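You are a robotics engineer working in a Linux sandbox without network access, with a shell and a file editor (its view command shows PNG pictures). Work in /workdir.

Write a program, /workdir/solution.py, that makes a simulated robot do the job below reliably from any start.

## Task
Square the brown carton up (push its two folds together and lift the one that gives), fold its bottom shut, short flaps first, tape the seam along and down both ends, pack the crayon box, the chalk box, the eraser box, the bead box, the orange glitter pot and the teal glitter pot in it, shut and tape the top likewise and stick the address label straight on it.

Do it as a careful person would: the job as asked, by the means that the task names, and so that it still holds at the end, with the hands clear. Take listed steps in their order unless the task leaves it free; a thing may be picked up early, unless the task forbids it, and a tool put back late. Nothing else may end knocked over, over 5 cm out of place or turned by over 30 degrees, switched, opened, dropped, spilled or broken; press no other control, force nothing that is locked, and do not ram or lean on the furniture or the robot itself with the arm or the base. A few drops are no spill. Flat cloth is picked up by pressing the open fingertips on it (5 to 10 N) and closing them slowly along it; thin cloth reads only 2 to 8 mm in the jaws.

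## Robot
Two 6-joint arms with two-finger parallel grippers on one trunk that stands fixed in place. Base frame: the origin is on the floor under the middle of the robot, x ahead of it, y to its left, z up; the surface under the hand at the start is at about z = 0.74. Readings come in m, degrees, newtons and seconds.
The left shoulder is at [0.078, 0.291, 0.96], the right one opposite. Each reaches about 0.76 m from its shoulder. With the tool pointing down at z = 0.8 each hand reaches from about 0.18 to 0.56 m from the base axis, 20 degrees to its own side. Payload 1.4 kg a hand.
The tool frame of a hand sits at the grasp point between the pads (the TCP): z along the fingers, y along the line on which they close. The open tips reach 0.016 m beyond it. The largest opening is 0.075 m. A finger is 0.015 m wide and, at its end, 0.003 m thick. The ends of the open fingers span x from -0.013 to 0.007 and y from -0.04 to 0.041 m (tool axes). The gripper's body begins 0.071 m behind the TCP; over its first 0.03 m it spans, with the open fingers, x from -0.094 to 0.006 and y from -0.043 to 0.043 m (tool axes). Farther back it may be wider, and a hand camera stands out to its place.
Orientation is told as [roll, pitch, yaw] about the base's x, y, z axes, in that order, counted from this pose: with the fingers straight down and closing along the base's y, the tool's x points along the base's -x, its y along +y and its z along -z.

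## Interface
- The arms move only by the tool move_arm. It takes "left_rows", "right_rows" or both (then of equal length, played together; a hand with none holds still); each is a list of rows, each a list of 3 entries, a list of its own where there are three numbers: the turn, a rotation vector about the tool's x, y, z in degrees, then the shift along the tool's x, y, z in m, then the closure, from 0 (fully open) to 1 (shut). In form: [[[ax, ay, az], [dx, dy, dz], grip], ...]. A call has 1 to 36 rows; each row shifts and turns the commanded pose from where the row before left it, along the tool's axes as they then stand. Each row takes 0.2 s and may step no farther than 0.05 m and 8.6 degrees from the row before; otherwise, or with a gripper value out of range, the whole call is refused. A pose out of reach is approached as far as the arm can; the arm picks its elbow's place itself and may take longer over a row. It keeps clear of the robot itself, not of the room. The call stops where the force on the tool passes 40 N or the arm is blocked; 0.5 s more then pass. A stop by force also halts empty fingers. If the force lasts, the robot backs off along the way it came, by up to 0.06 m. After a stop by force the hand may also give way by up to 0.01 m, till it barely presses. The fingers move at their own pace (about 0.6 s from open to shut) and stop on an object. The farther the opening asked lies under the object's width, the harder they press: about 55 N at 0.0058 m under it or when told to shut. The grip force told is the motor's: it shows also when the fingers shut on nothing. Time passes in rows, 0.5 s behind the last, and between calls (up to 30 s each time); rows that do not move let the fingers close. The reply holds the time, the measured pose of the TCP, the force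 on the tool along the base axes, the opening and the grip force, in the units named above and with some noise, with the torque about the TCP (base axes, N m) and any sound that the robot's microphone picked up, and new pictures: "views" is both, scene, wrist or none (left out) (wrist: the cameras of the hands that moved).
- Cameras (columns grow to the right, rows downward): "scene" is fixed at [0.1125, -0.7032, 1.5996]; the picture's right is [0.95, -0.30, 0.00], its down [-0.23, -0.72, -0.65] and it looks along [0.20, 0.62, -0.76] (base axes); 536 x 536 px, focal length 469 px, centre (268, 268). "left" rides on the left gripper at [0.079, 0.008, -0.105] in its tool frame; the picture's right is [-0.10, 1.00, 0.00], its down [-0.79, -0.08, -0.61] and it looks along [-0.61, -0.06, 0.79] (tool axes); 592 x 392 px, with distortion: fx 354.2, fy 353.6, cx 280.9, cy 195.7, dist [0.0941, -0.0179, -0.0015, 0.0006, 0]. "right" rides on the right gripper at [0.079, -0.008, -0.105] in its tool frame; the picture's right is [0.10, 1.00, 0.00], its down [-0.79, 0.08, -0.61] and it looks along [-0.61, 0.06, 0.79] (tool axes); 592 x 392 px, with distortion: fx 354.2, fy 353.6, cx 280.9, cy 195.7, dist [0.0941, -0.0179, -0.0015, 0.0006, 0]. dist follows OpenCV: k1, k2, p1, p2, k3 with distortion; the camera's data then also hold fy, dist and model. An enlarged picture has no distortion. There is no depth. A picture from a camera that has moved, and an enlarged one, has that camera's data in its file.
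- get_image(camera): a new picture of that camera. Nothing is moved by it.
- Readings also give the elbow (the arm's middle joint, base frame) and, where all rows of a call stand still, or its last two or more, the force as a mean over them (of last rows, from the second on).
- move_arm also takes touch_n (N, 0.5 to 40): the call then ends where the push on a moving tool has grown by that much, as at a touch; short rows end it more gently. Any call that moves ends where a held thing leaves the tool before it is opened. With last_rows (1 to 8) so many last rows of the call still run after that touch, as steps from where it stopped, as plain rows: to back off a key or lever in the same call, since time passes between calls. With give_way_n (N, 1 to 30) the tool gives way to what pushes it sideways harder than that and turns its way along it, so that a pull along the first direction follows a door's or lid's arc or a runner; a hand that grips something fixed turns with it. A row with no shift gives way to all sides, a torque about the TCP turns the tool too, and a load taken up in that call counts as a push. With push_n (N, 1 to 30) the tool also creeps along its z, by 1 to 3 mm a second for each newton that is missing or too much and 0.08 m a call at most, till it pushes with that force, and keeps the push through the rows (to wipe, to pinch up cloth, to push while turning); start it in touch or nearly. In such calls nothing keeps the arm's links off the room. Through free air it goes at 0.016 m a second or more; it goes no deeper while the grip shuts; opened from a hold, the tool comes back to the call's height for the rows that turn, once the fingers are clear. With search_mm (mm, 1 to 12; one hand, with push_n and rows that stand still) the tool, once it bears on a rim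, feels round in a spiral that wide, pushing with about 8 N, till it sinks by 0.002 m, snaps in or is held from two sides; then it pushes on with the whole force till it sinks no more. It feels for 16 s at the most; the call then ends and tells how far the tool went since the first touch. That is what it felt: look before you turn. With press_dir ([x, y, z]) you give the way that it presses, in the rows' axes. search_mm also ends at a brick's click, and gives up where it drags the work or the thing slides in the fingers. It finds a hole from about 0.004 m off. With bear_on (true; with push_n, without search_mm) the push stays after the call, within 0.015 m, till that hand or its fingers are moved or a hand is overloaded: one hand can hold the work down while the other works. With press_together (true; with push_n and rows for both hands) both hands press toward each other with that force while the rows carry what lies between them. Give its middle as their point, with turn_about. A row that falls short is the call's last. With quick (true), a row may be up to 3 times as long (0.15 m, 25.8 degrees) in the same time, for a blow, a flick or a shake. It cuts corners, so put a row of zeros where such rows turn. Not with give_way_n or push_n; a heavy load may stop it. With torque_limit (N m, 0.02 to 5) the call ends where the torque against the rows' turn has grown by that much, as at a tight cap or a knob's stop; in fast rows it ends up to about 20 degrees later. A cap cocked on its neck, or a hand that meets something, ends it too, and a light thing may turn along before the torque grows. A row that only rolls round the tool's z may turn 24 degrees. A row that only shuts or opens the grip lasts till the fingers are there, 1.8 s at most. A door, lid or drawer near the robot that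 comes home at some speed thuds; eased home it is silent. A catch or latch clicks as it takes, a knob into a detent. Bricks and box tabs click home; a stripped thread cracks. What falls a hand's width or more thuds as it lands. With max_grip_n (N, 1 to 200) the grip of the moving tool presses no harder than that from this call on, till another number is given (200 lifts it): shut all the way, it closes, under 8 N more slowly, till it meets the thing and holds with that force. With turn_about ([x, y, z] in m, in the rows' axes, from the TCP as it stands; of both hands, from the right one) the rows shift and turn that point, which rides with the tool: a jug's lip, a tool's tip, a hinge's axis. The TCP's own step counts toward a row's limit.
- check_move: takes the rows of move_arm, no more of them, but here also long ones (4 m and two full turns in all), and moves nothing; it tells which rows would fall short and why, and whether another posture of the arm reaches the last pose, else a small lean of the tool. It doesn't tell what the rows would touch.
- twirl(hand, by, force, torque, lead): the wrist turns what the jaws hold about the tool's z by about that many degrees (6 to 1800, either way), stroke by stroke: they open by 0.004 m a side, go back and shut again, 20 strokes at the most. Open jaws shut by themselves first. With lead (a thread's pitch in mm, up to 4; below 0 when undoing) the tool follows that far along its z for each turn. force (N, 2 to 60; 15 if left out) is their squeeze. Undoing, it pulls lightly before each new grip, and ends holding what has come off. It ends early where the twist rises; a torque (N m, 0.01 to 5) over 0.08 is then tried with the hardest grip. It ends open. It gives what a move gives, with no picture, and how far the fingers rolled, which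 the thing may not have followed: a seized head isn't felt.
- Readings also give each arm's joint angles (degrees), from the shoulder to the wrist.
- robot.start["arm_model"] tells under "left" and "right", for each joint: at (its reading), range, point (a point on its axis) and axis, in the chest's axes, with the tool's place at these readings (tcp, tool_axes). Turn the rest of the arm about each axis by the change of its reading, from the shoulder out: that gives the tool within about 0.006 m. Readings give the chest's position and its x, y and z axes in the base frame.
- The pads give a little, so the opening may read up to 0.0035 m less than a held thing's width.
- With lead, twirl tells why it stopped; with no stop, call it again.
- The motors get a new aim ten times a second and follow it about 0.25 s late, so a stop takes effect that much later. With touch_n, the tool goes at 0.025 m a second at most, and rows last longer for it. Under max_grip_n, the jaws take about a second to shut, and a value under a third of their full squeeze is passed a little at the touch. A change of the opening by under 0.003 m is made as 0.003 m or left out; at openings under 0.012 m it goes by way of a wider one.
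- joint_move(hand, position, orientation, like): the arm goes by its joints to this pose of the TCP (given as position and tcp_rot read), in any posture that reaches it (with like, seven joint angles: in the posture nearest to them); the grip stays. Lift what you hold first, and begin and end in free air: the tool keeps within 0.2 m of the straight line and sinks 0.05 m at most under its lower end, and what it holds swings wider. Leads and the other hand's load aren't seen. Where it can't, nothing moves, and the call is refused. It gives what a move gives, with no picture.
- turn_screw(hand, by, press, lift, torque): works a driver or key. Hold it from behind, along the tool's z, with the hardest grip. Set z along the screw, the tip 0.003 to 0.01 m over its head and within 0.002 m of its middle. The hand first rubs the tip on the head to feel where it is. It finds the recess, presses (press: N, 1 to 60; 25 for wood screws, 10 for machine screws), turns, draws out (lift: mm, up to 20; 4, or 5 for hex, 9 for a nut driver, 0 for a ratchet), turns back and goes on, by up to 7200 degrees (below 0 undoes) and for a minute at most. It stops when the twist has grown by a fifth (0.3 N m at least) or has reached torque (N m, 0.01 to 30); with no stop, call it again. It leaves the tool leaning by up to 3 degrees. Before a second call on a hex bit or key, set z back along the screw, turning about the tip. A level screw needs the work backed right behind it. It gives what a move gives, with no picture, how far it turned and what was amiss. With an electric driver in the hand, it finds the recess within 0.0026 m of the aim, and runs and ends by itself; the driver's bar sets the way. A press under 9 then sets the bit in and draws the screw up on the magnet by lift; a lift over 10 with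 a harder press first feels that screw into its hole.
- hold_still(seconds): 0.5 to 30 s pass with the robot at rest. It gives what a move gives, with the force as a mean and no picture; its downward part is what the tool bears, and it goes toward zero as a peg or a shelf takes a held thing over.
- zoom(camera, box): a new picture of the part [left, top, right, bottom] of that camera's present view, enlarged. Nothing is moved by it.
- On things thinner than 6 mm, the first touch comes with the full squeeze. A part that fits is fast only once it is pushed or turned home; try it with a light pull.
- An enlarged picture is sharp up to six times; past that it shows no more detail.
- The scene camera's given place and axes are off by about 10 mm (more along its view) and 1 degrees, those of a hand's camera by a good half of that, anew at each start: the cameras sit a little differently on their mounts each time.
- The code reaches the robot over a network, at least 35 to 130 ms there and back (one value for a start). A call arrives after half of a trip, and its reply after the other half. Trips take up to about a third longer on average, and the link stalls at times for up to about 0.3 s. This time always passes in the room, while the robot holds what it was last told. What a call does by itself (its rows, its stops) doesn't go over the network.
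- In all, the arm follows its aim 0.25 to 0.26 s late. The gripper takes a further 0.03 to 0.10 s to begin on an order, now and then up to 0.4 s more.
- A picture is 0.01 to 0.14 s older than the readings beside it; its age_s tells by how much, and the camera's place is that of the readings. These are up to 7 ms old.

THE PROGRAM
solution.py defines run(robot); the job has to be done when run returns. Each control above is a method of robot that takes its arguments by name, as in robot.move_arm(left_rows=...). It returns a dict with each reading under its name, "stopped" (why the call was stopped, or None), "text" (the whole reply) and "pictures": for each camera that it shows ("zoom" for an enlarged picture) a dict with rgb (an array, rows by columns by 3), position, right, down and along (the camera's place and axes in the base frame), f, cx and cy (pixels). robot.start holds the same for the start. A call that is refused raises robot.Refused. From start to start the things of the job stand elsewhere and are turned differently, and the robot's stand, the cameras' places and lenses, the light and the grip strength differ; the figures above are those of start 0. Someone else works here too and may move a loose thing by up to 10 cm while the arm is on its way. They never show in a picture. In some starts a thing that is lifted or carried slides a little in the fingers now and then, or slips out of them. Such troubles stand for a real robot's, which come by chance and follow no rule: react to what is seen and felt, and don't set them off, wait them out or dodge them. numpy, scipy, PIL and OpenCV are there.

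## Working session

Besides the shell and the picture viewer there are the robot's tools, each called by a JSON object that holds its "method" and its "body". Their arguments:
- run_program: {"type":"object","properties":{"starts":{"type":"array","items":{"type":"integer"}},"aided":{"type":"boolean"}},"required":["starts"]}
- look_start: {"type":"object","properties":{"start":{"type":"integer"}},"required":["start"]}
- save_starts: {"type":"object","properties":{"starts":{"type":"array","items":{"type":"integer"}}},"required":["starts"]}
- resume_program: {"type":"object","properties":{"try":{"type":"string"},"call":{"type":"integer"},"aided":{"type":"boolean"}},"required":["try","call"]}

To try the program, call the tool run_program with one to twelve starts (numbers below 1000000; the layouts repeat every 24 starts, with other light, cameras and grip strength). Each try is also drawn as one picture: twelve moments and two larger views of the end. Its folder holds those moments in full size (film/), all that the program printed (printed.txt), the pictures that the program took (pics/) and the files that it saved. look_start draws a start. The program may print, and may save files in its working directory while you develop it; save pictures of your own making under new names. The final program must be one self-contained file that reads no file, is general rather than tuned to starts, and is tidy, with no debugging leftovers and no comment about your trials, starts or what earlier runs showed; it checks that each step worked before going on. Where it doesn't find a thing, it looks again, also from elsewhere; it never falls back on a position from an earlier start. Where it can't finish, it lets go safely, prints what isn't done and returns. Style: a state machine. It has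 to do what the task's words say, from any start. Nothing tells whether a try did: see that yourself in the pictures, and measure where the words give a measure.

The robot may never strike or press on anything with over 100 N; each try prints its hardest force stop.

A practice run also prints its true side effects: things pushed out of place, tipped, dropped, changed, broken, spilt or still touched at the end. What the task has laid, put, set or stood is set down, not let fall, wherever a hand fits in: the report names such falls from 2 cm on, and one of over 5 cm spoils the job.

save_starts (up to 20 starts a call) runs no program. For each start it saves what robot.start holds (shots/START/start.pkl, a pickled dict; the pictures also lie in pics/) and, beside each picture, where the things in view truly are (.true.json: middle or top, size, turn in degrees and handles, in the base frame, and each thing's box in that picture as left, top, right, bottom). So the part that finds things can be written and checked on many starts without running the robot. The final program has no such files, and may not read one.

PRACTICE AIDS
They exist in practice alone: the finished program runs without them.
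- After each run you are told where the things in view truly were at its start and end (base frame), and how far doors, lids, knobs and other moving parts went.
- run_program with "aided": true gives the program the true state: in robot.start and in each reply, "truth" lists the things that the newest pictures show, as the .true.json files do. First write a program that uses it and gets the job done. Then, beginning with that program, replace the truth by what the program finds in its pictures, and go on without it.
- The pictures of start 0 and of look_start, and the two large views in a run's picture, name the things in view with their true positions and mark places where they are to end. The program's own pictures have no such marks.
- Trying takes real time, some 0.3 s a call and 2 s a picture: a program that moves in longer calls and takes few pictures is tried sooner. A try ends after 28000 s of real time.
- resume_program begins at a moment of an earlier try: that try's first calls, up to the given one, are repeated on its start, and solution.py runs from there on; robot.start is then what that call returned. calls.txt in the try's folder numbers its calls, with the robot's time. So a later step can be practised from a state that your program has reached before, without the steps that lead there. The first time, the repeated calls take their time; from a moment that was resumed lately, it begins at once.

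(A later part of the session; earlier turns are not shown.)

View /workdir/tmp/m.png

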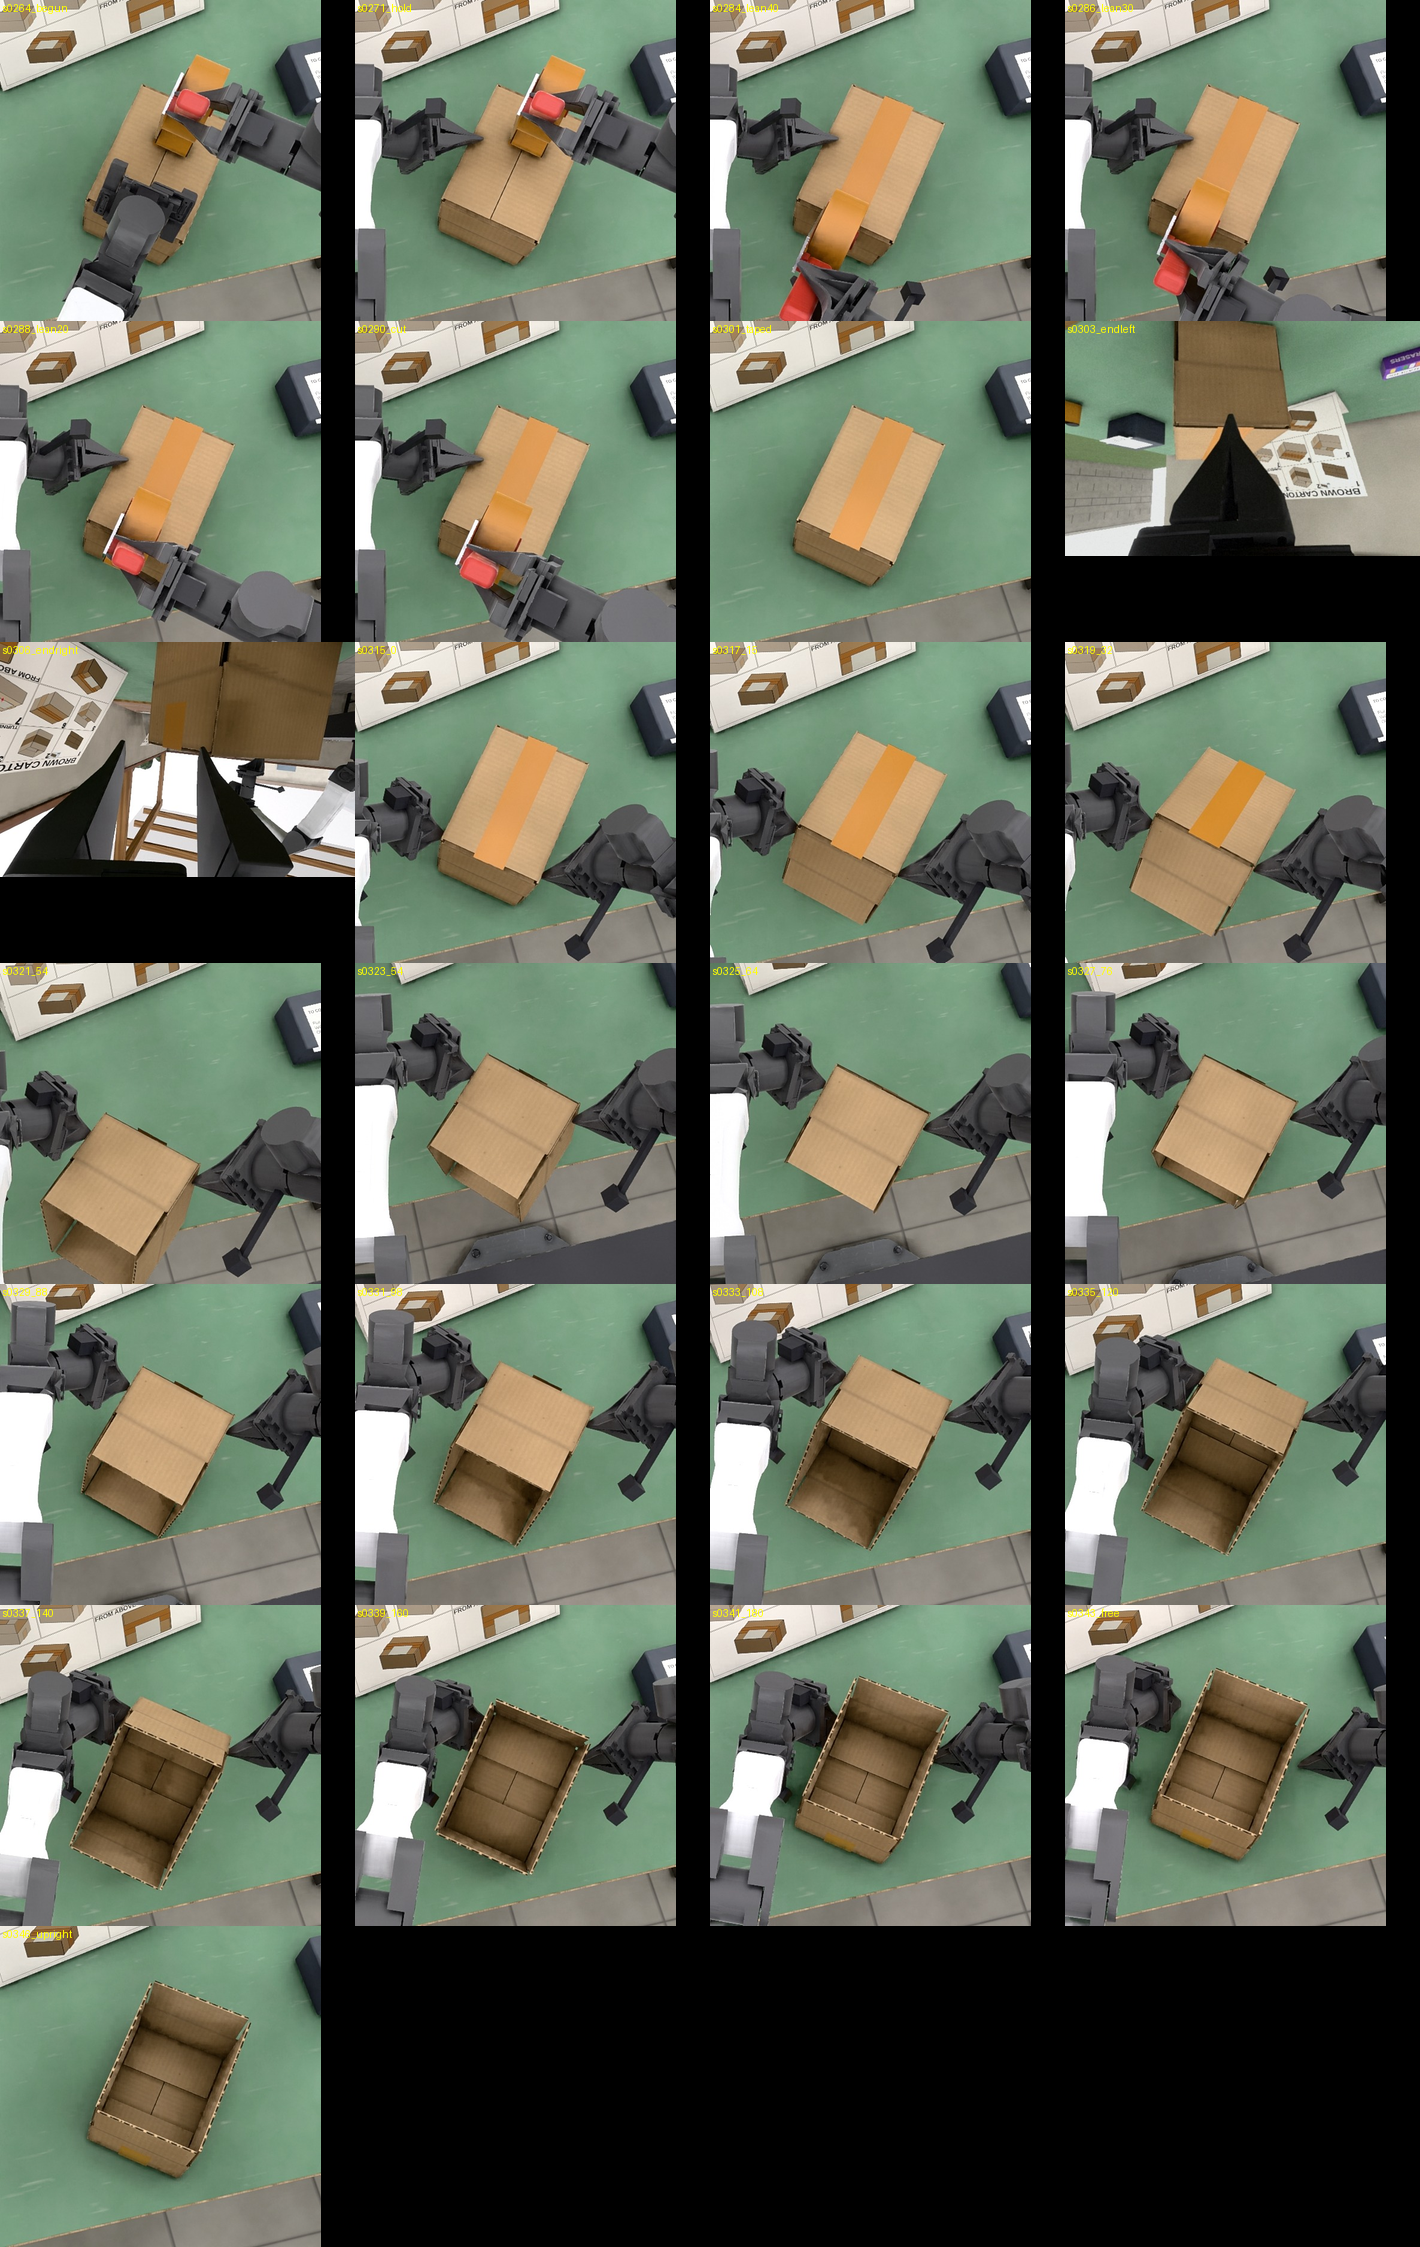

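```bash
cd /workdir; d=runs/076_start14; sed -n 250,256p $d/calls.txt | cut -c1-200; python3 dev/mont.py tmp/m.png 2 1.3 $d/s0301* $d/s0306* $d/s0303* $d/s0346*; ls $d/film | head -20
```

```text
250 440.4 s move_arm
251 441.6 s move_arm
252 442.6 s move_arm
253 443.7 s move_arm
254 444.7 s move_arm
255 445.9 s move_arm
256 446.7 s move_arm
00_319s.png
01_341s.png
02_359s.png
03_379s.png
04_404s.png
05_426s.png
06_450s.png
07_475s.png
08_504s.png
09_532s.png
10_561s.png
11_588s.png
```

View /workdir/tmp/m.png

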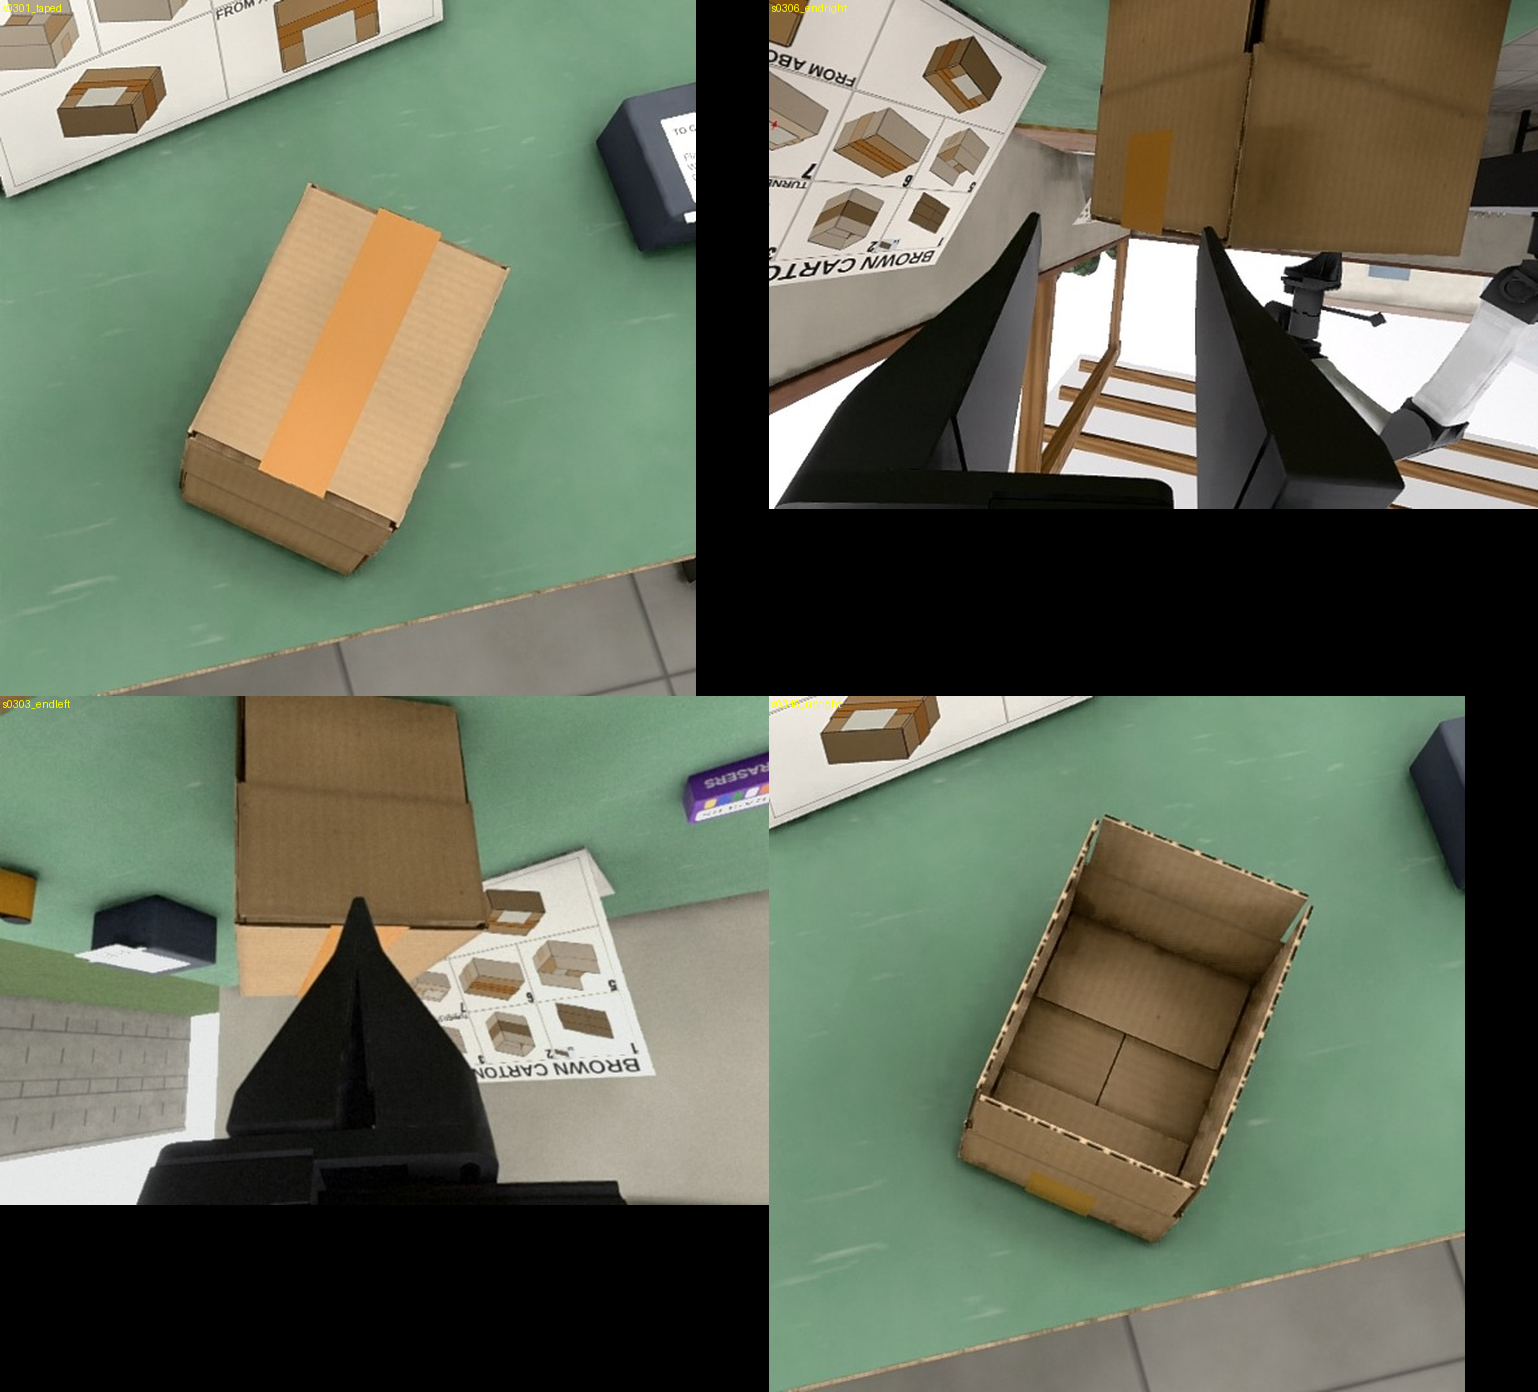

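```bash
cd /workdir && grep -n "rip\|snap" runs/075_start14/log.txt | head -20; ls runs/*/s*gun* | head -30; ls runs/017_start12 runs/016* | head -60
```

```text
42:  #251 t442 move_arm !!  heard: rip, snap
44:  #256 t447 move_arm !!  heard: rip
46:  #257 t448 move_arm !!  heard: rip
48:  #258 t449 move_arm !!  heard: rip
51:  #260 t452 move_arm !!  heard: rip
54:  #262 t456 move_arm !!  heard: rip
56:  #263 t457 move_arm !!  heard: rip
65:  #270 t474 move_arm !!  heard: rip
67:  #271 t476 move_arm !!  heard: rip
69:  #272 t478 move_arm !!  heard: rip
71:  #273 t480 move_arm !!  heard: rip
77:  #278 t484 move_arm !!  heard: rip
79:  #279 t486 move_arm !!  heard: rip
83:  #282 t490 move_arm !!  heard: rip
86:  #284 t494 move_arm !!  heard: snap
runs/016_start12/s0079_gun0.jpg
runs/016_start12/s0084_gun1.jpg
runs/016_start12/s0089_gun2.jpg
runs/016_start12/s0091_gun.jpg
runs/069_start14/s0151_gun.jpg
runs/070_start14/s0260_begun.jpg
runs/071_start14/s0259_begun.jpg
runs/072_start14/s0152_gun.jpg
runs/075_start14/s0264_begun.jpg
runs/076_start14/s0264_begun.jpg
runs/016_start12:
calls.txt
cam1.pkl
cam2.pkl
cam3.pkl
film
film.png
log.txt
pics
printed.txt
s0079_gun0.jpg
s0084_gun1.jpg
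s0089_gun2.jpg
s0091_gun.jpg
solution.py

runs/017_start12:
calls.txt
ck_0106_held.pkl
film
film.png
log.txt
pics
printed.txt
s0082_lift.jpg
s0087_lift.jpg
s0094_put.jpg
s0105_lift2.jpg
s0106_w.jpg
solution.py
```

```bash
cd /workdir && python3 dev/mont.py tmp/m.png 2 1.3 runs/016_start12/s*gun*.jpg; sed -n 60,90p runs/075_start14/log.txt | cut -c1-160; head -8 runs/076_start14/log.txt | cut -c1-300
```

```text
    tube (475,-45,861) yaw -39 axis (0,0,-100) th 90 n7 res 0.6
  attitude left (16,17,12,17,17,17,13) (-15,-85,-50)
#268 t472 hold l (512,1,917) e(-3,0,6) r(-1,1,0) f(3,-3,-19) w0 F22 L(14,9,-10) | r (474,-15,1119) e(-1,-2,5) r(0,-1,0) f(-1,0,-5) w22 F6 L(-20,9,-10)
   #269 hold  Kb:90 Fb:90 Lb:90 Rb:90 Kw:90 Lw:90 in (475,-46,901) -39.0 F (427,-105,861) tilt 90
    tube (475,-45,861) yaw -39 axis (0,0,-100) th 90 n7 res 0.8
  #270 t474 move_arm !!  heard: rip
  #270 (10,12,28,0,-6) (11,2,13) trim (3,-2,-4)
  #271 t476 move_arm !!  heard: rip
  #271 (45,12,36,0,-6) (44,1,13) trim (4,-2,-4)
  #272 t478 move_arm !!  heard: rip
  #272 (75,12,44,0,-6) (71,-4,13) trim (6,0,-4)
  #273 t480 move_arm !!  heard: rip
  #273 (99,12,50,0,-6) (97,0,13) trim (7,0,-4)
  #274 (107,13,52,0,-3) (111,2,12) trim (4,-1,-4)
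  #275 (111,13,52,0,-3) (118,0,6) trim (0,-1,-4)
  #276 (115,13,52,0,-3) (117,0,6) trim (-2,-1,-4)
  #277 (117,-6,52,-4,0) (116,-6,8) trim (0,3,-13)
  #278 t484 move_arm !!  heard: rip
  #278 (116,-12,52,-5,0) (73,20,13) trim (0,-9,-25)
  #279 t486 move_arm !!  heard: rip
  #279 (116,-28,52,-5,0) (58,8,14) trim (0,-14,-25)
  #280 (116,-45,52,-5,0) (56,0,13) trim (0,-14,-25)
  #281 (116,-45,40,-5,0) (41,-13,14) trim (0,-6,-25)
  #282 t490 move_arm !!  heard: rip
  #282 (116,-45,30,-5,0) (39,-21,16) trim (0,6,-25)
  #283 (116,-45,20,-5,0) (36,-27,17) trim (0,22,-25)
  #284 t494 move_arm !!  heard: snap
#284 t494 cut l (512,1,917) e(-2,0,6) r(-1,1,0) f(2,-3,-20) w0 F23 L(14,9,-10) | r (329,78,1128) e(2,1,-3) r(1,0,0) f(-6,-5,6) w22 F8 L(-10,-9,10)
   #285 cut  Kb:90 Fb:90 Lb:90 Rb:90 Kw:90 Lw:90 in (475,-45,901) -39.0 F (427,-105,861) tilt 90
    tube (475,-45,861) yaw -39 axis (0,0,-100) th 90 n7 res 0.8
#295 t523 taped l (245,566,929) e(3,4,-5) r(0,0,0) f(-1,0,2) w0 F4 L(-10,9,10) | r (241,-560,929) e(-1,1,-5) r(1,0,-1) f(1,0,9) w50 F3 L(-10,-9,10)
  #251 t442 move_arm !!  heard: rip, snap
  #255 (-121,-45,-15,3,0) (-114,4,-47) trim (0,-3,1)
  #256 (-114,-45,-15,5,0) (-114,2,-47) trim (0,-4,2)
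  #257 t448 move_arm !!  heard: rip
  #257 (-114,-30,-15,5,0) (-113,-2,-33) trim (0,-3,4)
  #258 (-114,-15,-15,5,0) (-114,-2,-21) trim (0,-2,7)
  #259 t450 move_arm !!  heard: rip
  #259 (-114,-6,-10,4,0) (-93,-5,14) trim (0,1,-5)
```

View /workdir/tmp/m.png

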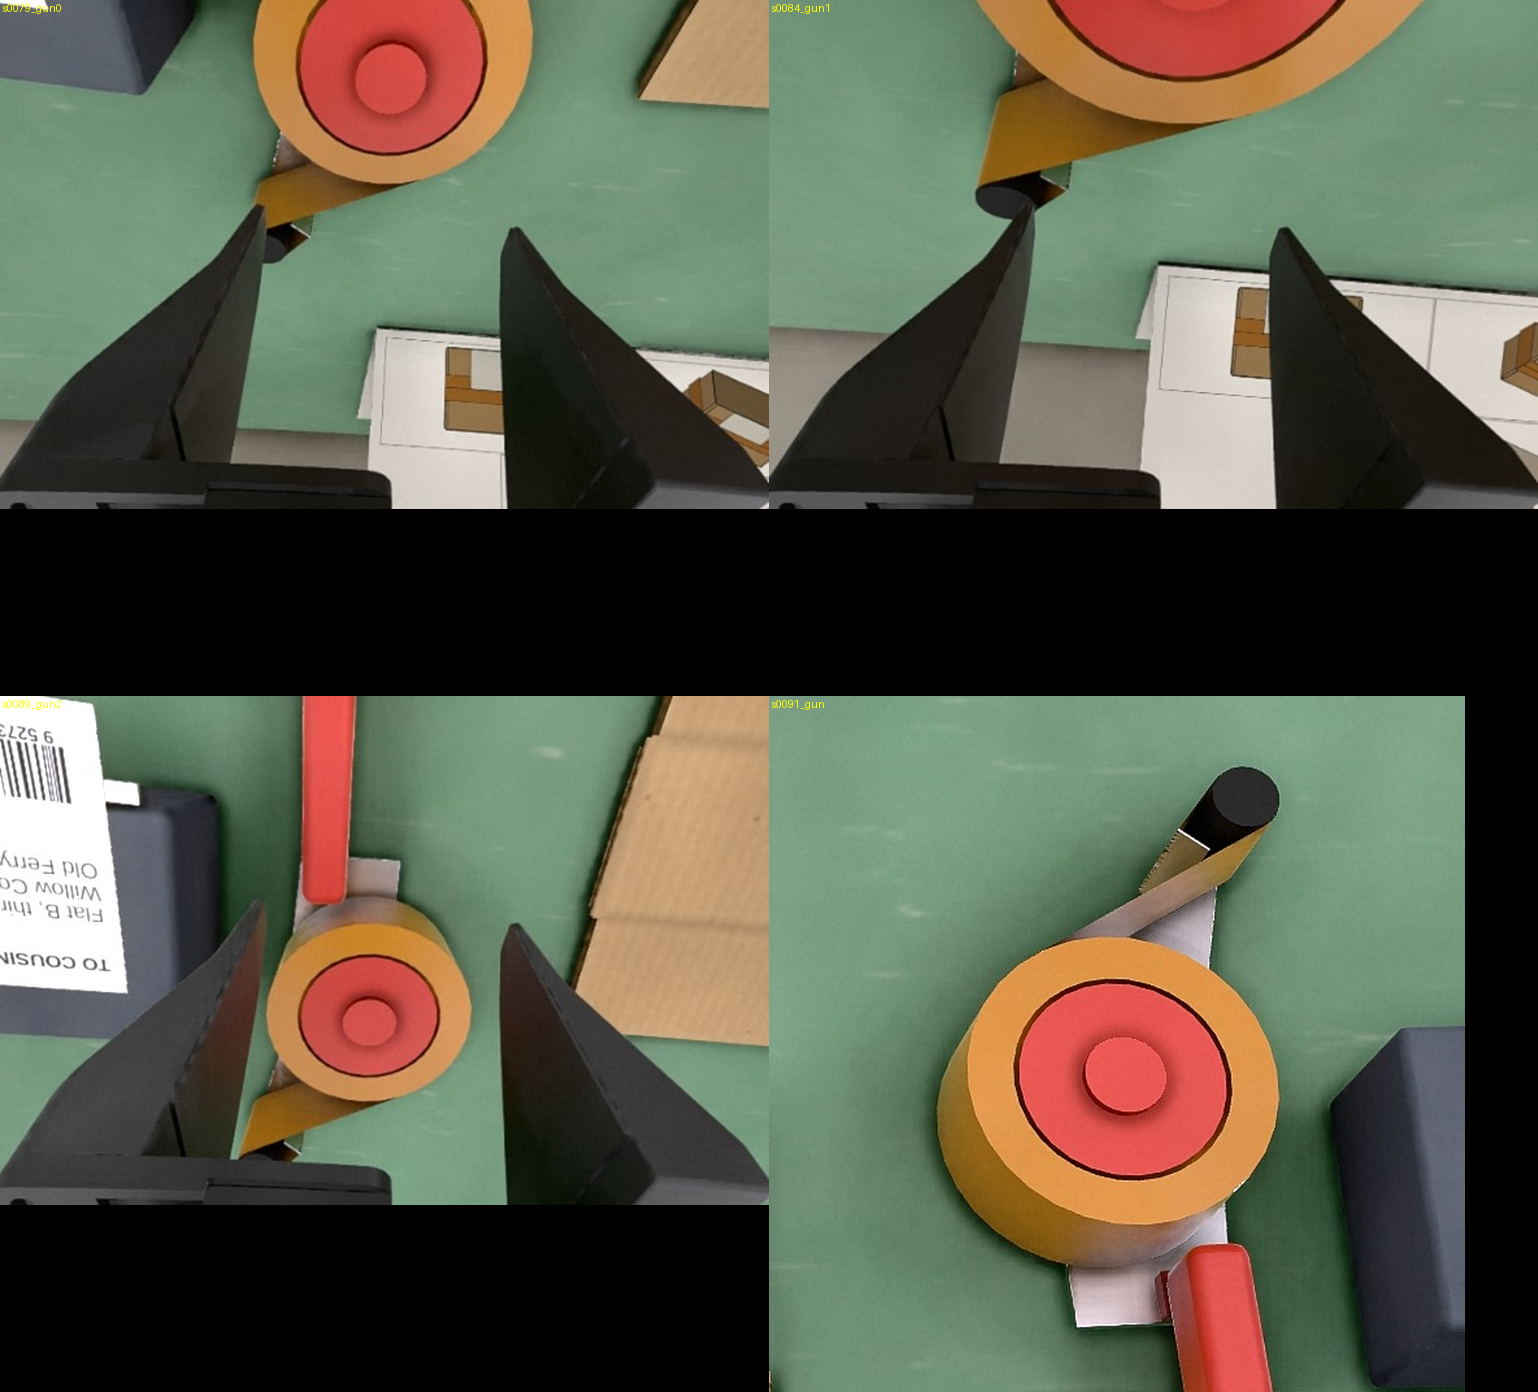

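```bash
cd /workdir && cat > dev/t3.py <<'E'
from off import *
lib.ints=ints
b=fake_body()
for low in (OPEN,SHUT):
  for yaw in (-38,-50):
    for tilt in (-25,-10,5):
        C=standing(.475,-.05,yaw,upper=SHUT,lower=low)
        G=tip_at(vec(-.055,-.017,.005),rot(Y,tilt)@rot(Z,180)@DOWN)
        b.right.carry(G.inverse(),GUN_BALLS,4.3,vec(.02,0,.028))
        T=Taping(b,C)
        keys=[(-.1205,-.045,-15),(-.1205,-.045,0),(-.11,.012,-5),(0,.012,25)]+[(.1205,-.045,l) for l in (40,52,60,70,80,90)]
        P=stack([T.pose(*k) for k in keys]); q=b.right.angles(P)
        print('top' if low==SHUT else 'bot',yaw,tilt,ints(room_in_joints(q)),ints(1000*b.clearance('right',q,[TABLE_TOP],width=.022)),ints(q[-3]))
E
cd dev; python3 t3.py
```

```text
bot -38 -25 (7,23,10,38,44,33,27,21,17,12) (117,117,174,173,90,58,35,-1,-37,-64) (88,27,118,-40,147,-57)
bot -38 -10 (23,31,27,46,44,43,35,24,13,3) (117,117,174,173,90,60,31,-4,-38,-65) (85,25,131,-64,131,-66)
bot -38 5 (26,29,29,46,26,19,14,7,1,-5) (117,117,174,173,93,56,32,-7,-39,-59) (79,26,140,-81,112,-70)
bot -50 -25 (24,31,22,35,33,24,19,13,10,8) (117,117,174,173,97,67,47,22,-9,-59) (83,41,92,-24,155,-51)
bot -50 -10 (33,41,35,45,42,35,31,28,26,18) (117,117,174,173,98,76,54,17,-14,-59) (82,37,109,-53,140,-65)
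bot -50 5 (34,34,41,46,28,24,21,17,13,10) (117,117,174,173,95,67,45,9,-22,-58) (78,36,121,-71,123,-70)
top -38 -25 (18,30,22,46,44,32,26,20,16,3) (44,44,101,100,42,12,-18,-48,-79,-124) (88,40,120,-55,148,-57)
top -38 -10 (23,31,29,45,33,24,17,9,0,-7) (44,44,101,100,42,8,-14,-50,-86,-108) (85,41,131,-79,131,-66)
top -38 5 (26,22,29,26,4,-2,-5,-9,-13,-16) (44,44,101,100,22,-6,-28,-60,-80,-85) (80,45,138,-97,112,-70)
top -50 -25 (31,38,31,43,33,24,19,13,10,8) (44,44,101,100,42,39,15,-28,-73,-85) (83,51,94,-35,155,-51)
top -50 -10 (33,43,41,48,40,34,30,23,17,10) (44,44,101,100,42,27,-2,-42,-74,-79) (82,49,109,-65,140,-65)
top -50 5 (19,18,30,27,11,8,7,5,3,1) (44,44,101,100,23,-6,-29,-50,-58,-64) (78,50,119,-83,123,-70)
```

```bash
cd /workdir && sed -i 's/self.pose(wall - .025, -.045, -15)/self.pose(wall - .04, -.045, -15)/' src/g3_tape.py && cat > dev/x46.py <<'E'
def experiment(job, body, state):
    if state=='held':
        T=Taping(body,job.C); T.begin(); T.hold_down(job.C)
        for x in (.01, .045, .075, END - .01): T.roll(x, ROLLER_RADIUS, 25 + 250 * x, 0, -6)
        job.trim=T.trim; checkpoint('edge')
    T=Taping(body,job.C); T.trim=job.trim
    top=T.roller[2]
    for _ in range(12):
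        x, _, z = T.roller
        if z < top - ROLLER_RADIUS - .005: break
        e = np.degrees(np.arccos(np.clip(1 - (top - z - .002) / ROLLER_RADIUS, 0, 1))); a=min(e+20,90)
        T.roll(x + .005 * cos(a), z - .005 * sin(a), 52, -3 * sin(e), -3 * cos(e))
    wall, T.trim[0] = T.roller[0], 0
    for lean,f in ((52,9),(58,7),(65,7)):
        for z in (-.015,-.03,-.05,-.03,-.015): T.roll(wall,z,lean,-f)
        dbg(lean)
    body.move(right=[(T.pose(wall + .03, -.02, 52), FREE), T.pose(wall + .04, .05, 30)], speed=.08)
    body.park('right'); dbg('end')
E
dev/b.sh dev/x46.py runs/075_start14/ck_0249_held.pkl
```

```text
resume: runs/075_start14/ck_0249_held.pkl
```

{"method": "resume_program", "body": {"try": "075_start14", "call": 249, "aided": true}}

```text
start 14: the program ran to its end; ended at 513 s after 48 calls; force stops 0; side effects: mailing gun is still touched; mailing back bottom is still touched; picture: runs/077_start14/film.png
truly, at the start (base frame, m): brown carton middle [0.458, 0.111, 0.742], turned -97.0 degrees; crayon box middle [0.397, 0.357, 0.75], turned -139.0 degrees; brown carton inside top [0.419, 0.116, 0.818], turned -97.0 degrees; chalk box middle [0.515, 0.395, 0.752], turned -133.0 degrees; eraser box middle [0.652, 0.281, 0.754], turned -88.0 degrees; bead box middle [0.668, 0.488, 0.755], turned 157.0 degrees; orange glitter pot middle [0.612, 0.379, 0.761], turned -89.0 degrees; teal glitter pot middle [0.458, 0.507, 0.761], turned 27.0 degrees; address label middle [0.58, -0.406, 0.815], turned -89.0 degrees; brown carton back bottom flap middle [0.357, -0.027, 0.751], turned to 0.0 degrees (shut 90.0, open 0.0); brown carton back wall middle [0.44, -0.037, 0.751], turned to 178.0 degrees (shut 90.0, open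 0.0); brown carton front bottom flap middle [0.375, 0.122, 0.742], turned to 0.0 degrees (shut 90.0, open 0.0); brown carton left bottom flap middle [0.383, 0.151, 0.748], turned to 0.0 degrees (shut 90.0, open 0.0); brown carton left wall middle [0.462, 0.141, 0.748], turned to 2.0 degrees (shut 90.0, open 0.0); brown carton back top flap middle [0.523, -0.048, 0.751], turned to 0.0 degrees (shut 90.0, open 0.0); brown carton front top flap middle [0.542, 0.101, 0.742], turned to 0.0 degrees (shut 90.0, open 0.0)
truly, at the end (base frame, m): brown carton middle [0.428, -0.107, 0.861], turned -39.0 degrees; crayon box middle [0.397, 0.357, 0.75], turned -139.0 degrees; brown carton inside top [0.476, -0.047, 0.901], turned -39.0 degrees; chalk box middle [0.515, 0.395, 0.752], turned -133.0 degrees; eraser box middle [0.652, 0.281, 0.754], turned -88.0 degrees; bead box middle [0.668, 0.488, 0.755], turned 157.0 degrees; orange glitter pot middle [0.612, 0.379, 0.761], turned -89.0 degrees; teal glitter pot middle [0.458, 0.507, 0.761], turned 27.0 degrees; address label middle [0.58, -0.406, 0.815], turned -89.0 degrees; brown carton back bottom flap middle [0.499, -0.016, 0.907], turned to 90.2 degrees (shut 90.0, open 0.0); brown carton back wall middle [0.523, 0.014, 0.861], turned to 89.8 degrees (shut 90.0, open 0.0); red tape gun middle [0.184, -0.539, 0.942], turned 139.0 degrees; brown carton left bottom flap middle [0.422, -0.003, 0.903], turned to 89.9 degrees (shut 90.0, open 0.0); brown carton right bottom flap middle [0.529, -0.089, 0.903], turned to 89.9 degrees (shut 90.0, open 0.0); brown carton front bottom flap middle [0.452, -0.077, 0.907], turned to 90.2 degrees (shut 90.0, open 0.0); brown carton left wall middle [0.392, 0.02, 0.861], turned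 to 90.2 degrees (shut 90.0, open 0.0)
truly, parts that move: brown carton back bottom flap turns from 90 (shut) to 0 (open) degrees: 0 at the start, 0 to 90.3 on the way, 90.2 at the end; brown carton back wall turns from 90 (shut) to 0 (open) degrees: 178 at the start, 89.8 to 178 on the way, 89.8 at the end; brown carton front bottom flap turns from 90 (shut) to 0 (open) degrees: 0 at the start, 0 to 90.3 on the way, 90.2 at the end; brown carton left bottom flap turns from 90 (shut) to 0 (open) degrees: 0 at the start, 0 to 90 on the way, 89.9 at the end; brown carton left wall turns from 90 (shut) to 0 (open) degrees: 2 at the start, 2 to 90.2 on the way, 90.2 at the end; brown carton back top flap turns from 90 (shut) to 0 (open) degrees: 0 at the start, 0 to 0 on the way, 0 at the end; brown carton front top flap turns from 90 (shut) to 0 (open) degrees: 0 at the start, 0 to 0 on the way, 0 at the end; brown carton right bottom flap turns from 90 (shut) to 0 (open) degrees: 90 at the start, 89.9 to 90 on the way, 89.9 at the end
```

```bash
cd /workdir && dev/l.sh 4 0.7
```

```text
/workdir/runs/077_start14
  #255 (-121,-45,-15,3,0) (-115,2,-49) trim (0,-1,2)
  #256 (-115,-45,-15,5,0) (-114,1,-50) trim (0,-2,5)
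  #257 t449 move_arm !!  heard: rip
  #257 (-115,-30,-15,5,0) (-114,-1,-36) trim (0,-1,9)
  #258 (-115,-15,-15,5,0) (-114,-1,-20) trim (0,-1,11)
  #259 t451 move_arm !!  heard: rip
  #259 (-115,-6,-10,4,0) (-103,-4,11) trim (0,2,1)
  #260 (-100,12,-5,1,-3) (-75,4,13) trim (-13,-1,-4)
  #261 t455 move_arm !!  heard: rip
  #261 (-65,12,9,0,-6) (-70,-2,14) trim (3,0,-4)
  #262 t457 move_arm !!  heard: rip
  #262 (-40,12,15,0,-6) (-45,-1,14) trim (7,1,-4)
  #263 t458 move_arm !!  heard: rip
  #263 (-20,12,20,0,-6) (-20,0,14) trim (6,1,-4)
  attitude left (16,17,12,17,17,17,13) (-15,-85,-50)
  #268 t474 move_arm !!  heard: rip
  #268 (10,12,28,0,-6) (11,2,13) trim (6,0,-4)
  #269 t476 move_arm !!  heard: rip
  #269 (45,12,36,0,-6) (46,0,13) trim (5,0,-4)
  #270 t478 move_arm !!  heard: rip
  #270 (75,12,44,0,-6) (73,-3,14) trim (6,2,-4)
  #271 t480 move_arm !!  heard: rip
  #271 (99,12,50,0,-6) (96,2,13) trim (8,0,-4)
== edge #271 t480 wall 80
  #272 (101,12,52,0,-3) (103,3,12) trim (7,-1,-4)
  #273 (107,11,52,0,-3) (104,3,12) trim (9,-3,-4)
  #274 (109,11,52,0,-3) (106,2,12) trim (11,-5,-4)
  #275 (110,10,52,0,-3) (109,0,12) trim (11,-5,-4)
  #276 (114,10,52,0,-3) (127,4,-12) trim (3,-7,-4)
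  #277 t486 move_arm !!  heard: rip
  #277 (127,-15,52,-9,0) (123,0,-23) trim (0,-7,0)
  #278 (127,-30,52,-9,0) (123,-3,-29) trim (0,-6,0)
  #279 t488 move_arm !!  heard: rip
  #279 (127,-50,52,-9,0) (123,-3,-51) trim (0,-4,0)
  #280 (127,-30,52,-9,0) (121,5,-41) trim (0,-7,7)
  #281 t490 move_arm !!  heard: rip
  #281 (127,-15,52,-9,0) (121,3,-22) trim (0,-9,11)
#281 t490 52 l (513,0,918) e(-1,-1,7) r(-1,1,0) f(3,-3,-20) w0 F21 L(16,9,-10) | r (294,138,1033) e(3,-6,-15) r(-1,1,-1) f(7,-5,0) w22 F12 L(-10,-9,10)
   #282 52  Kb:90 Fb:90 Lb:90 Rb:90 tube (475,-46,861) yaw -39 th 90
  #283 t491 move_arm !!  heard: rip
  #283 (127,-15,58,-7,0) (121,2,-16) trim (0,-10,11)
  #284 t492 move_arm !!  heard: rip
  #284 (127,-30,58,-7,0) (122,-6,-17) trim (0,-6,3)
  #285 t494 move_arm !!  heard: rip
  #285 (127,-50,58,-7,0) (122,-3,-42) trim (0,-4,-2)
  #286 (127,-30,58,-7,0) (121,-1,-38) trim (0,-4,3)
  #287 t496 move_arm !!  heard: rip
  #287 (127,-15,58,-7,0) (121,1,-19) trim (0,-4,5)
#287 t496 58 l (513,0,918) e(-1,-1,7) r(-1,1,0) f(3,-3,-20) w0 F21 L(16,9,-10) | r (280,147,1019) e(2,-4,-10) r(-1,0,-1) f(3,-5,1) w22 F10 L(-10,-9,10)
   #288 58  Kb:90 Fb:90 Lb:90 Rb:90 tube (475,-46,861) yaw -39 th 90
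  #289 t497 move_arm !!  heard: rip
  #289 (127,-15,65,-7,0) (121,1,-17) trim (0,-5,7)
  #290 t498 move_arm !!  heard: rip
  #290 (127,-30,65,-7,0) (122,-1,-20) trim (0,-4,1)
  #291 t499 move_arm !!  heard: rip
  #291 (127,-50,65,-7,0) (122,-1,-43) trim (0,-4,-3)
  #292 (127,-30,65,-7,0) (122,2,-41) trim (0,-5,3)
  #293 t502 move_arm !!  heard: rip
  #293 (127,-15,65,-7,0) (121,3,-20) trim (0,-6,6)
#293 t502 65 l (513,0,918) e(-1,-1,7) r(-1,1,0) f(3,-3,-20) w0 F22 L(16,9,-10) | r (268,155,998) e(1,-5,-12) r(-2,0,-1) f(6,-4,0) w22 F12 L(-10,-9,10)
   #294 65  Kb:90 Fb:90 Lb:90 Rb:90 tube (476,-46,861) yaw -38 th 90
  #296 t513 move_arm !!  heard: snap
#296 t513 end l (513,0,918) e(-1,-1,7) r(-1,1,0) f(3,-3,-20) w0 F22 L(16,9,-10) | r (244,-562,928) e(2,0,-6) r(0,0,1) f(1,-1,1) w22 F7 L(-10,9,-10)
   #297 end  Kb:90 Fb:90 Lb:90 Rb:90 tube (475,-46,861) yaw -38 th 90
end #297 t513 wall 134
```

View /workdir/tmp/m.png

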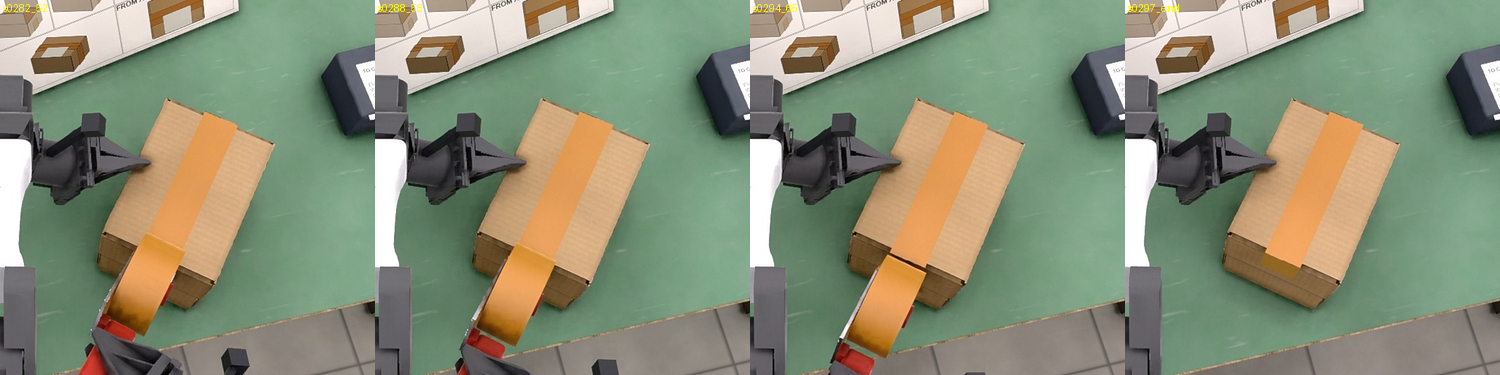

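```bash
cd /workdir
python3 - <<'E'
s=open('/workdir/src/g3_tape.py').read()
s=s.replace('''        for z in (-.02, -.034, -.047):
            self.roll(wall, min(z, self.roller[2]), 52, -5)
        for lean in (40, 30, 20):
            self.roll(wall, -.047, lean, -5); dbg('lean%d' % lean)
''','''        for z in (-.015, -.032, -.048):
            self.roll(wall, min(z, self.roller[2]), 52, -9)
        for lean in (38, 25):
            self.roll(wall, -.048, lean, -7)
''').replace("wall + .035, -.045, 20), FREE), self.pose(wall + .04, .05, 20)","wall + .035, -.04, 25), FREE), self.pose(wall + .04, .05, 25)")
open('/workdir/src/g3_tape.py','w').write(s)
E
cat > dev/t2.py <<'E'
from off import *
S={}
for n in range(24):
    for k,t in truth(n).items():
        if 'size' in t and not k.startswith('brown carton '): S.setdefault(k,set()).add(tuple(t['size']))
for k,v in S.items(): print(k,v)
print(truth(14)['crayon box'],truth(14)['orange glitter pot'],truth(14)['address label'],truth(14)['label feeder'],truth(14)['brown carton inside'])
E
cd dev; python3 t2.py; cd ..; cat src/c_cam.py
```

```text
crayon box {(0.092, 0.052, 0.02)}
chalk box {(0.084, 0.044, 0.024)}
eraser box {(0.07, 0.045, 0.028)}
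bead box {(0.06, 0.04, 0.03)}
orange glitter pot {(0.038, 0.038, 0.042)}
teal glitter pot {(0.038, 0.038, 0.042)}
address label {(0.076, 0.114, 0.0)}
red tape gun {(0.307, 0.125, 0.058)}
brown carton {(0.21, 0.091, 0.004)}
label feeder {(0.12, 0.118, 0.075)}

# ---------------------------------------------------------------- pictures

TABLE_GREEN = vec(115, 150, 122)


class Camera:
    """A picture with the pose and the lens of the camera that took it."""

    def __init__(self, picture):
        self.rgb = np.asarray(picture["rgb"], np.float32)
        turn = np.column_stack([picture["right"], picture["down"], picture["along"]])
        self.pose = Pose(np.array(picture["position"], float), Rotation.from_matrix(turn).as_matrix())
        self.f = vec(picture["f"], picture.get("fy", picture["f"]))
        self.c = vec(picture["cx"], picture["cy"]) - 0.5
        self.dist = np.array(picture.get("dist", np.zeros(5)), float)

    def placed(self, pose):
        other = object.__new__(Camera)
        other.__dict__.update(self.__dict__, pose=pose)
        return other

    def bend(self, n):
        k1, k2, p1, p2, k3 = self.dist
        x, y = n[..., 0], n[..., 1]
        r2 = np.minimum(x * x + y * y, 2.0)
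        k = 1 + r2 * (k1 + r2 * (k2 + r2 * k3))
        return np.stack([x * k + 2 * p1 * x * y + p2 * (r2 + 2 * x * x),
                         y * k + p1 * (r2 + 2 * y * y) + 2 * p2 * x * y], -1)

    def project(self, points):
        local = self.pose.local(points)
        return self.bend(local[..., :2] / np.maximum(local[..., 2:], 1e-3)) * self.f + self.c

    def rays(self, pixels):
        goal = (np.asarray(pixels, float) - self.c) / self.f
        n = goal.copy()
        for _ in range(6):
            n += goal - self.bend(n)
        return np.concatenate([n, np.ones_like(n[..., :1])], -1) @ self.pose.R.T

    def at_height(self, pixels, z):
        d = self.rays(pixels)
        return self.pose.p + d * ((z - self.pose.p[2]) / d[..., 2:])

    def shows(self, pixels, border=2):
        rows, columns = self.rgb.shape[:2]
        u, v = pixels[..., 0], pixels[..., 1]
        return (u > border) & (u < columns - 1 - border) & (v > border) & (v < rows - 1 - border)

    def sample(self, pixels, image=None):
        image = np.asarray(self.rgb if image is None else image, np.float32)
        grid = np.clip(pixels, -1e4, 1e4).astype(np.float32)
        flat = grid.ndim == 2
        grid = grid[None] if flat else grid
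        values = cv2.remap(image, grid[..., 0], grid[..., 1], cv2.INTER_LINEAR,
                           borderMode=cv2.BORDER_REPLICATE)
        return values[0] if flat else values

    def smooth(self, sigma=0.7):
        return cv2.GaussianBlur(self.rgb, (0, 0), sigma)


def hsv(rgb):
    """Hue in degrees, saturation from 0 to 1 and value from 0 to 255."""
    pixels = np.asarray(rgb, np.float32)
    converted = cv2.cvtColor(pixels.reshape(1, -1, 3), cv2.COLOR_RGB2HSV).reshape(pixels.shape)
    return converted[..., 0], converted[..., 1], converted[..., 2]


def coloured(rgb, hues, saturations, values=(0, 999)):
    h, s, v = hsv(rgb)
    return (((h - hues[0]) % 360 <= hues[1] - hues[0]) & (s >= saturations[0]) & (s <= saturations[1])
            & (v >= values[0]) & (v <= values[1]))


def is_table(rgb):
    return coloured(rgb, (100, 170), (.11, .45), (35, 999))


def is_board(rgb):
    return coloured(rgb, (20, 46), (.25, .56), (110, 999))


def colour_gains(rgb):
    """The gains that give the table its usual green, or None where too little of it shows."""
    table = coloured(rgb, (98, 178), (.13, .4), (70, 999))
    return TABLE_GREEN / np.median(rgb[table], 0) if table.mean() > .08 else None


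def grid(low, high, step, z):
    """Points on a level plane: rows run along x, columns along y."""
    x, y = np.meshgrid(np.arange(low[0], high[0], step), np.arange(low[1], high[1], step), indexing="ij")
    return np.stack([x, y, np.full_like(x, z)], -1)


Edges = namedtuple("Edges", "points pixels normals")


def find_edges(camera, points, along, outward, reach, judge):
    """Where a model's edge points really lie in a picture, sought across the edge.

    `judge(inner, near_inner, near_outer, outer)` gets the colours on both sides of each place and
    rates it. Returns which points were found, their pixels and the edges' normals in the picture.
    """
    pixels = camera.project(points)
    tangents = camera.project(points + along * 1e-3) - pixels
    normals = tangents[:, ::-1] * vec(-1, 1) / (np.linalg.norm(tangents, axis=1, keepdims=True) + 1e-9)
    normals *= np.sign(((camera.project(points + outward * 1e-3) - pixels) * normals).sum(1))[:, None]
    offsets = np.arange(-reach - 4, reach + 4.01, 0.5)
    spots = pixels[:, None] + offsets[None, :, None] * normals[:, None]
    colours = camera.sample(spots, camera.smooth())
    rating = judge(colours[:, :-16], colours[:, 7:-9], colours[:, 9:-7], colours[:, 16:])
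    rating = np.where(camera.shows(spots[:, 8:-8], 5), rating, 0)
    rows = np.arange(len(points))
    best = rating.argmax(1)
    found = (rating[rows, best] > 0) & (best > 0) & (best < rating.shape[1] - 1)
    best = np.clip(best, 1, rating.shape[1] - 2)
    a, b, c = (rating[rows, best + k] for k in (-1, 0, 1))
    between = np.clip(.5 * (a - c) / np.minimum(a - 2 * b + c, -1e-6), -.5, .5)
    return found, pixels + (offsets[8:-8][best] + .5 * between)[:, None] * normals, normals


def edge_misfit(camera, edges, frame=BASE):
    return ((camera.project(frame @ edges.points) - edges.pixels) * edges.normals).sum(1)


def strokes(segments):
    """Points, directions and outward directions along segments (start, end, outward, count)."""
    points = np.vstack([np.linspace(a, b, n) for a, b, _, n in segments])
    along = np.vstack([[unit(np.subtract(b, a))] * n for a, b, _, n in segments])
    return points, along, np.vstack([[out] * n for _, _, out, n in segments]).astype(float)
Traceback (most recent call last):
  File "/workdir/dev/t2.py", line 7, in <module>
    print(truth(14)['crayon box'],truth(14)['orange glitter pot'],truth(14)['address label'],truth(14)['label feeder'],truth(14)['brown carton inside'])
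                                                                                             ~~~~~~~~~^^^^^^^^^^^^^^^^
KeyError: 'label feeder'
```

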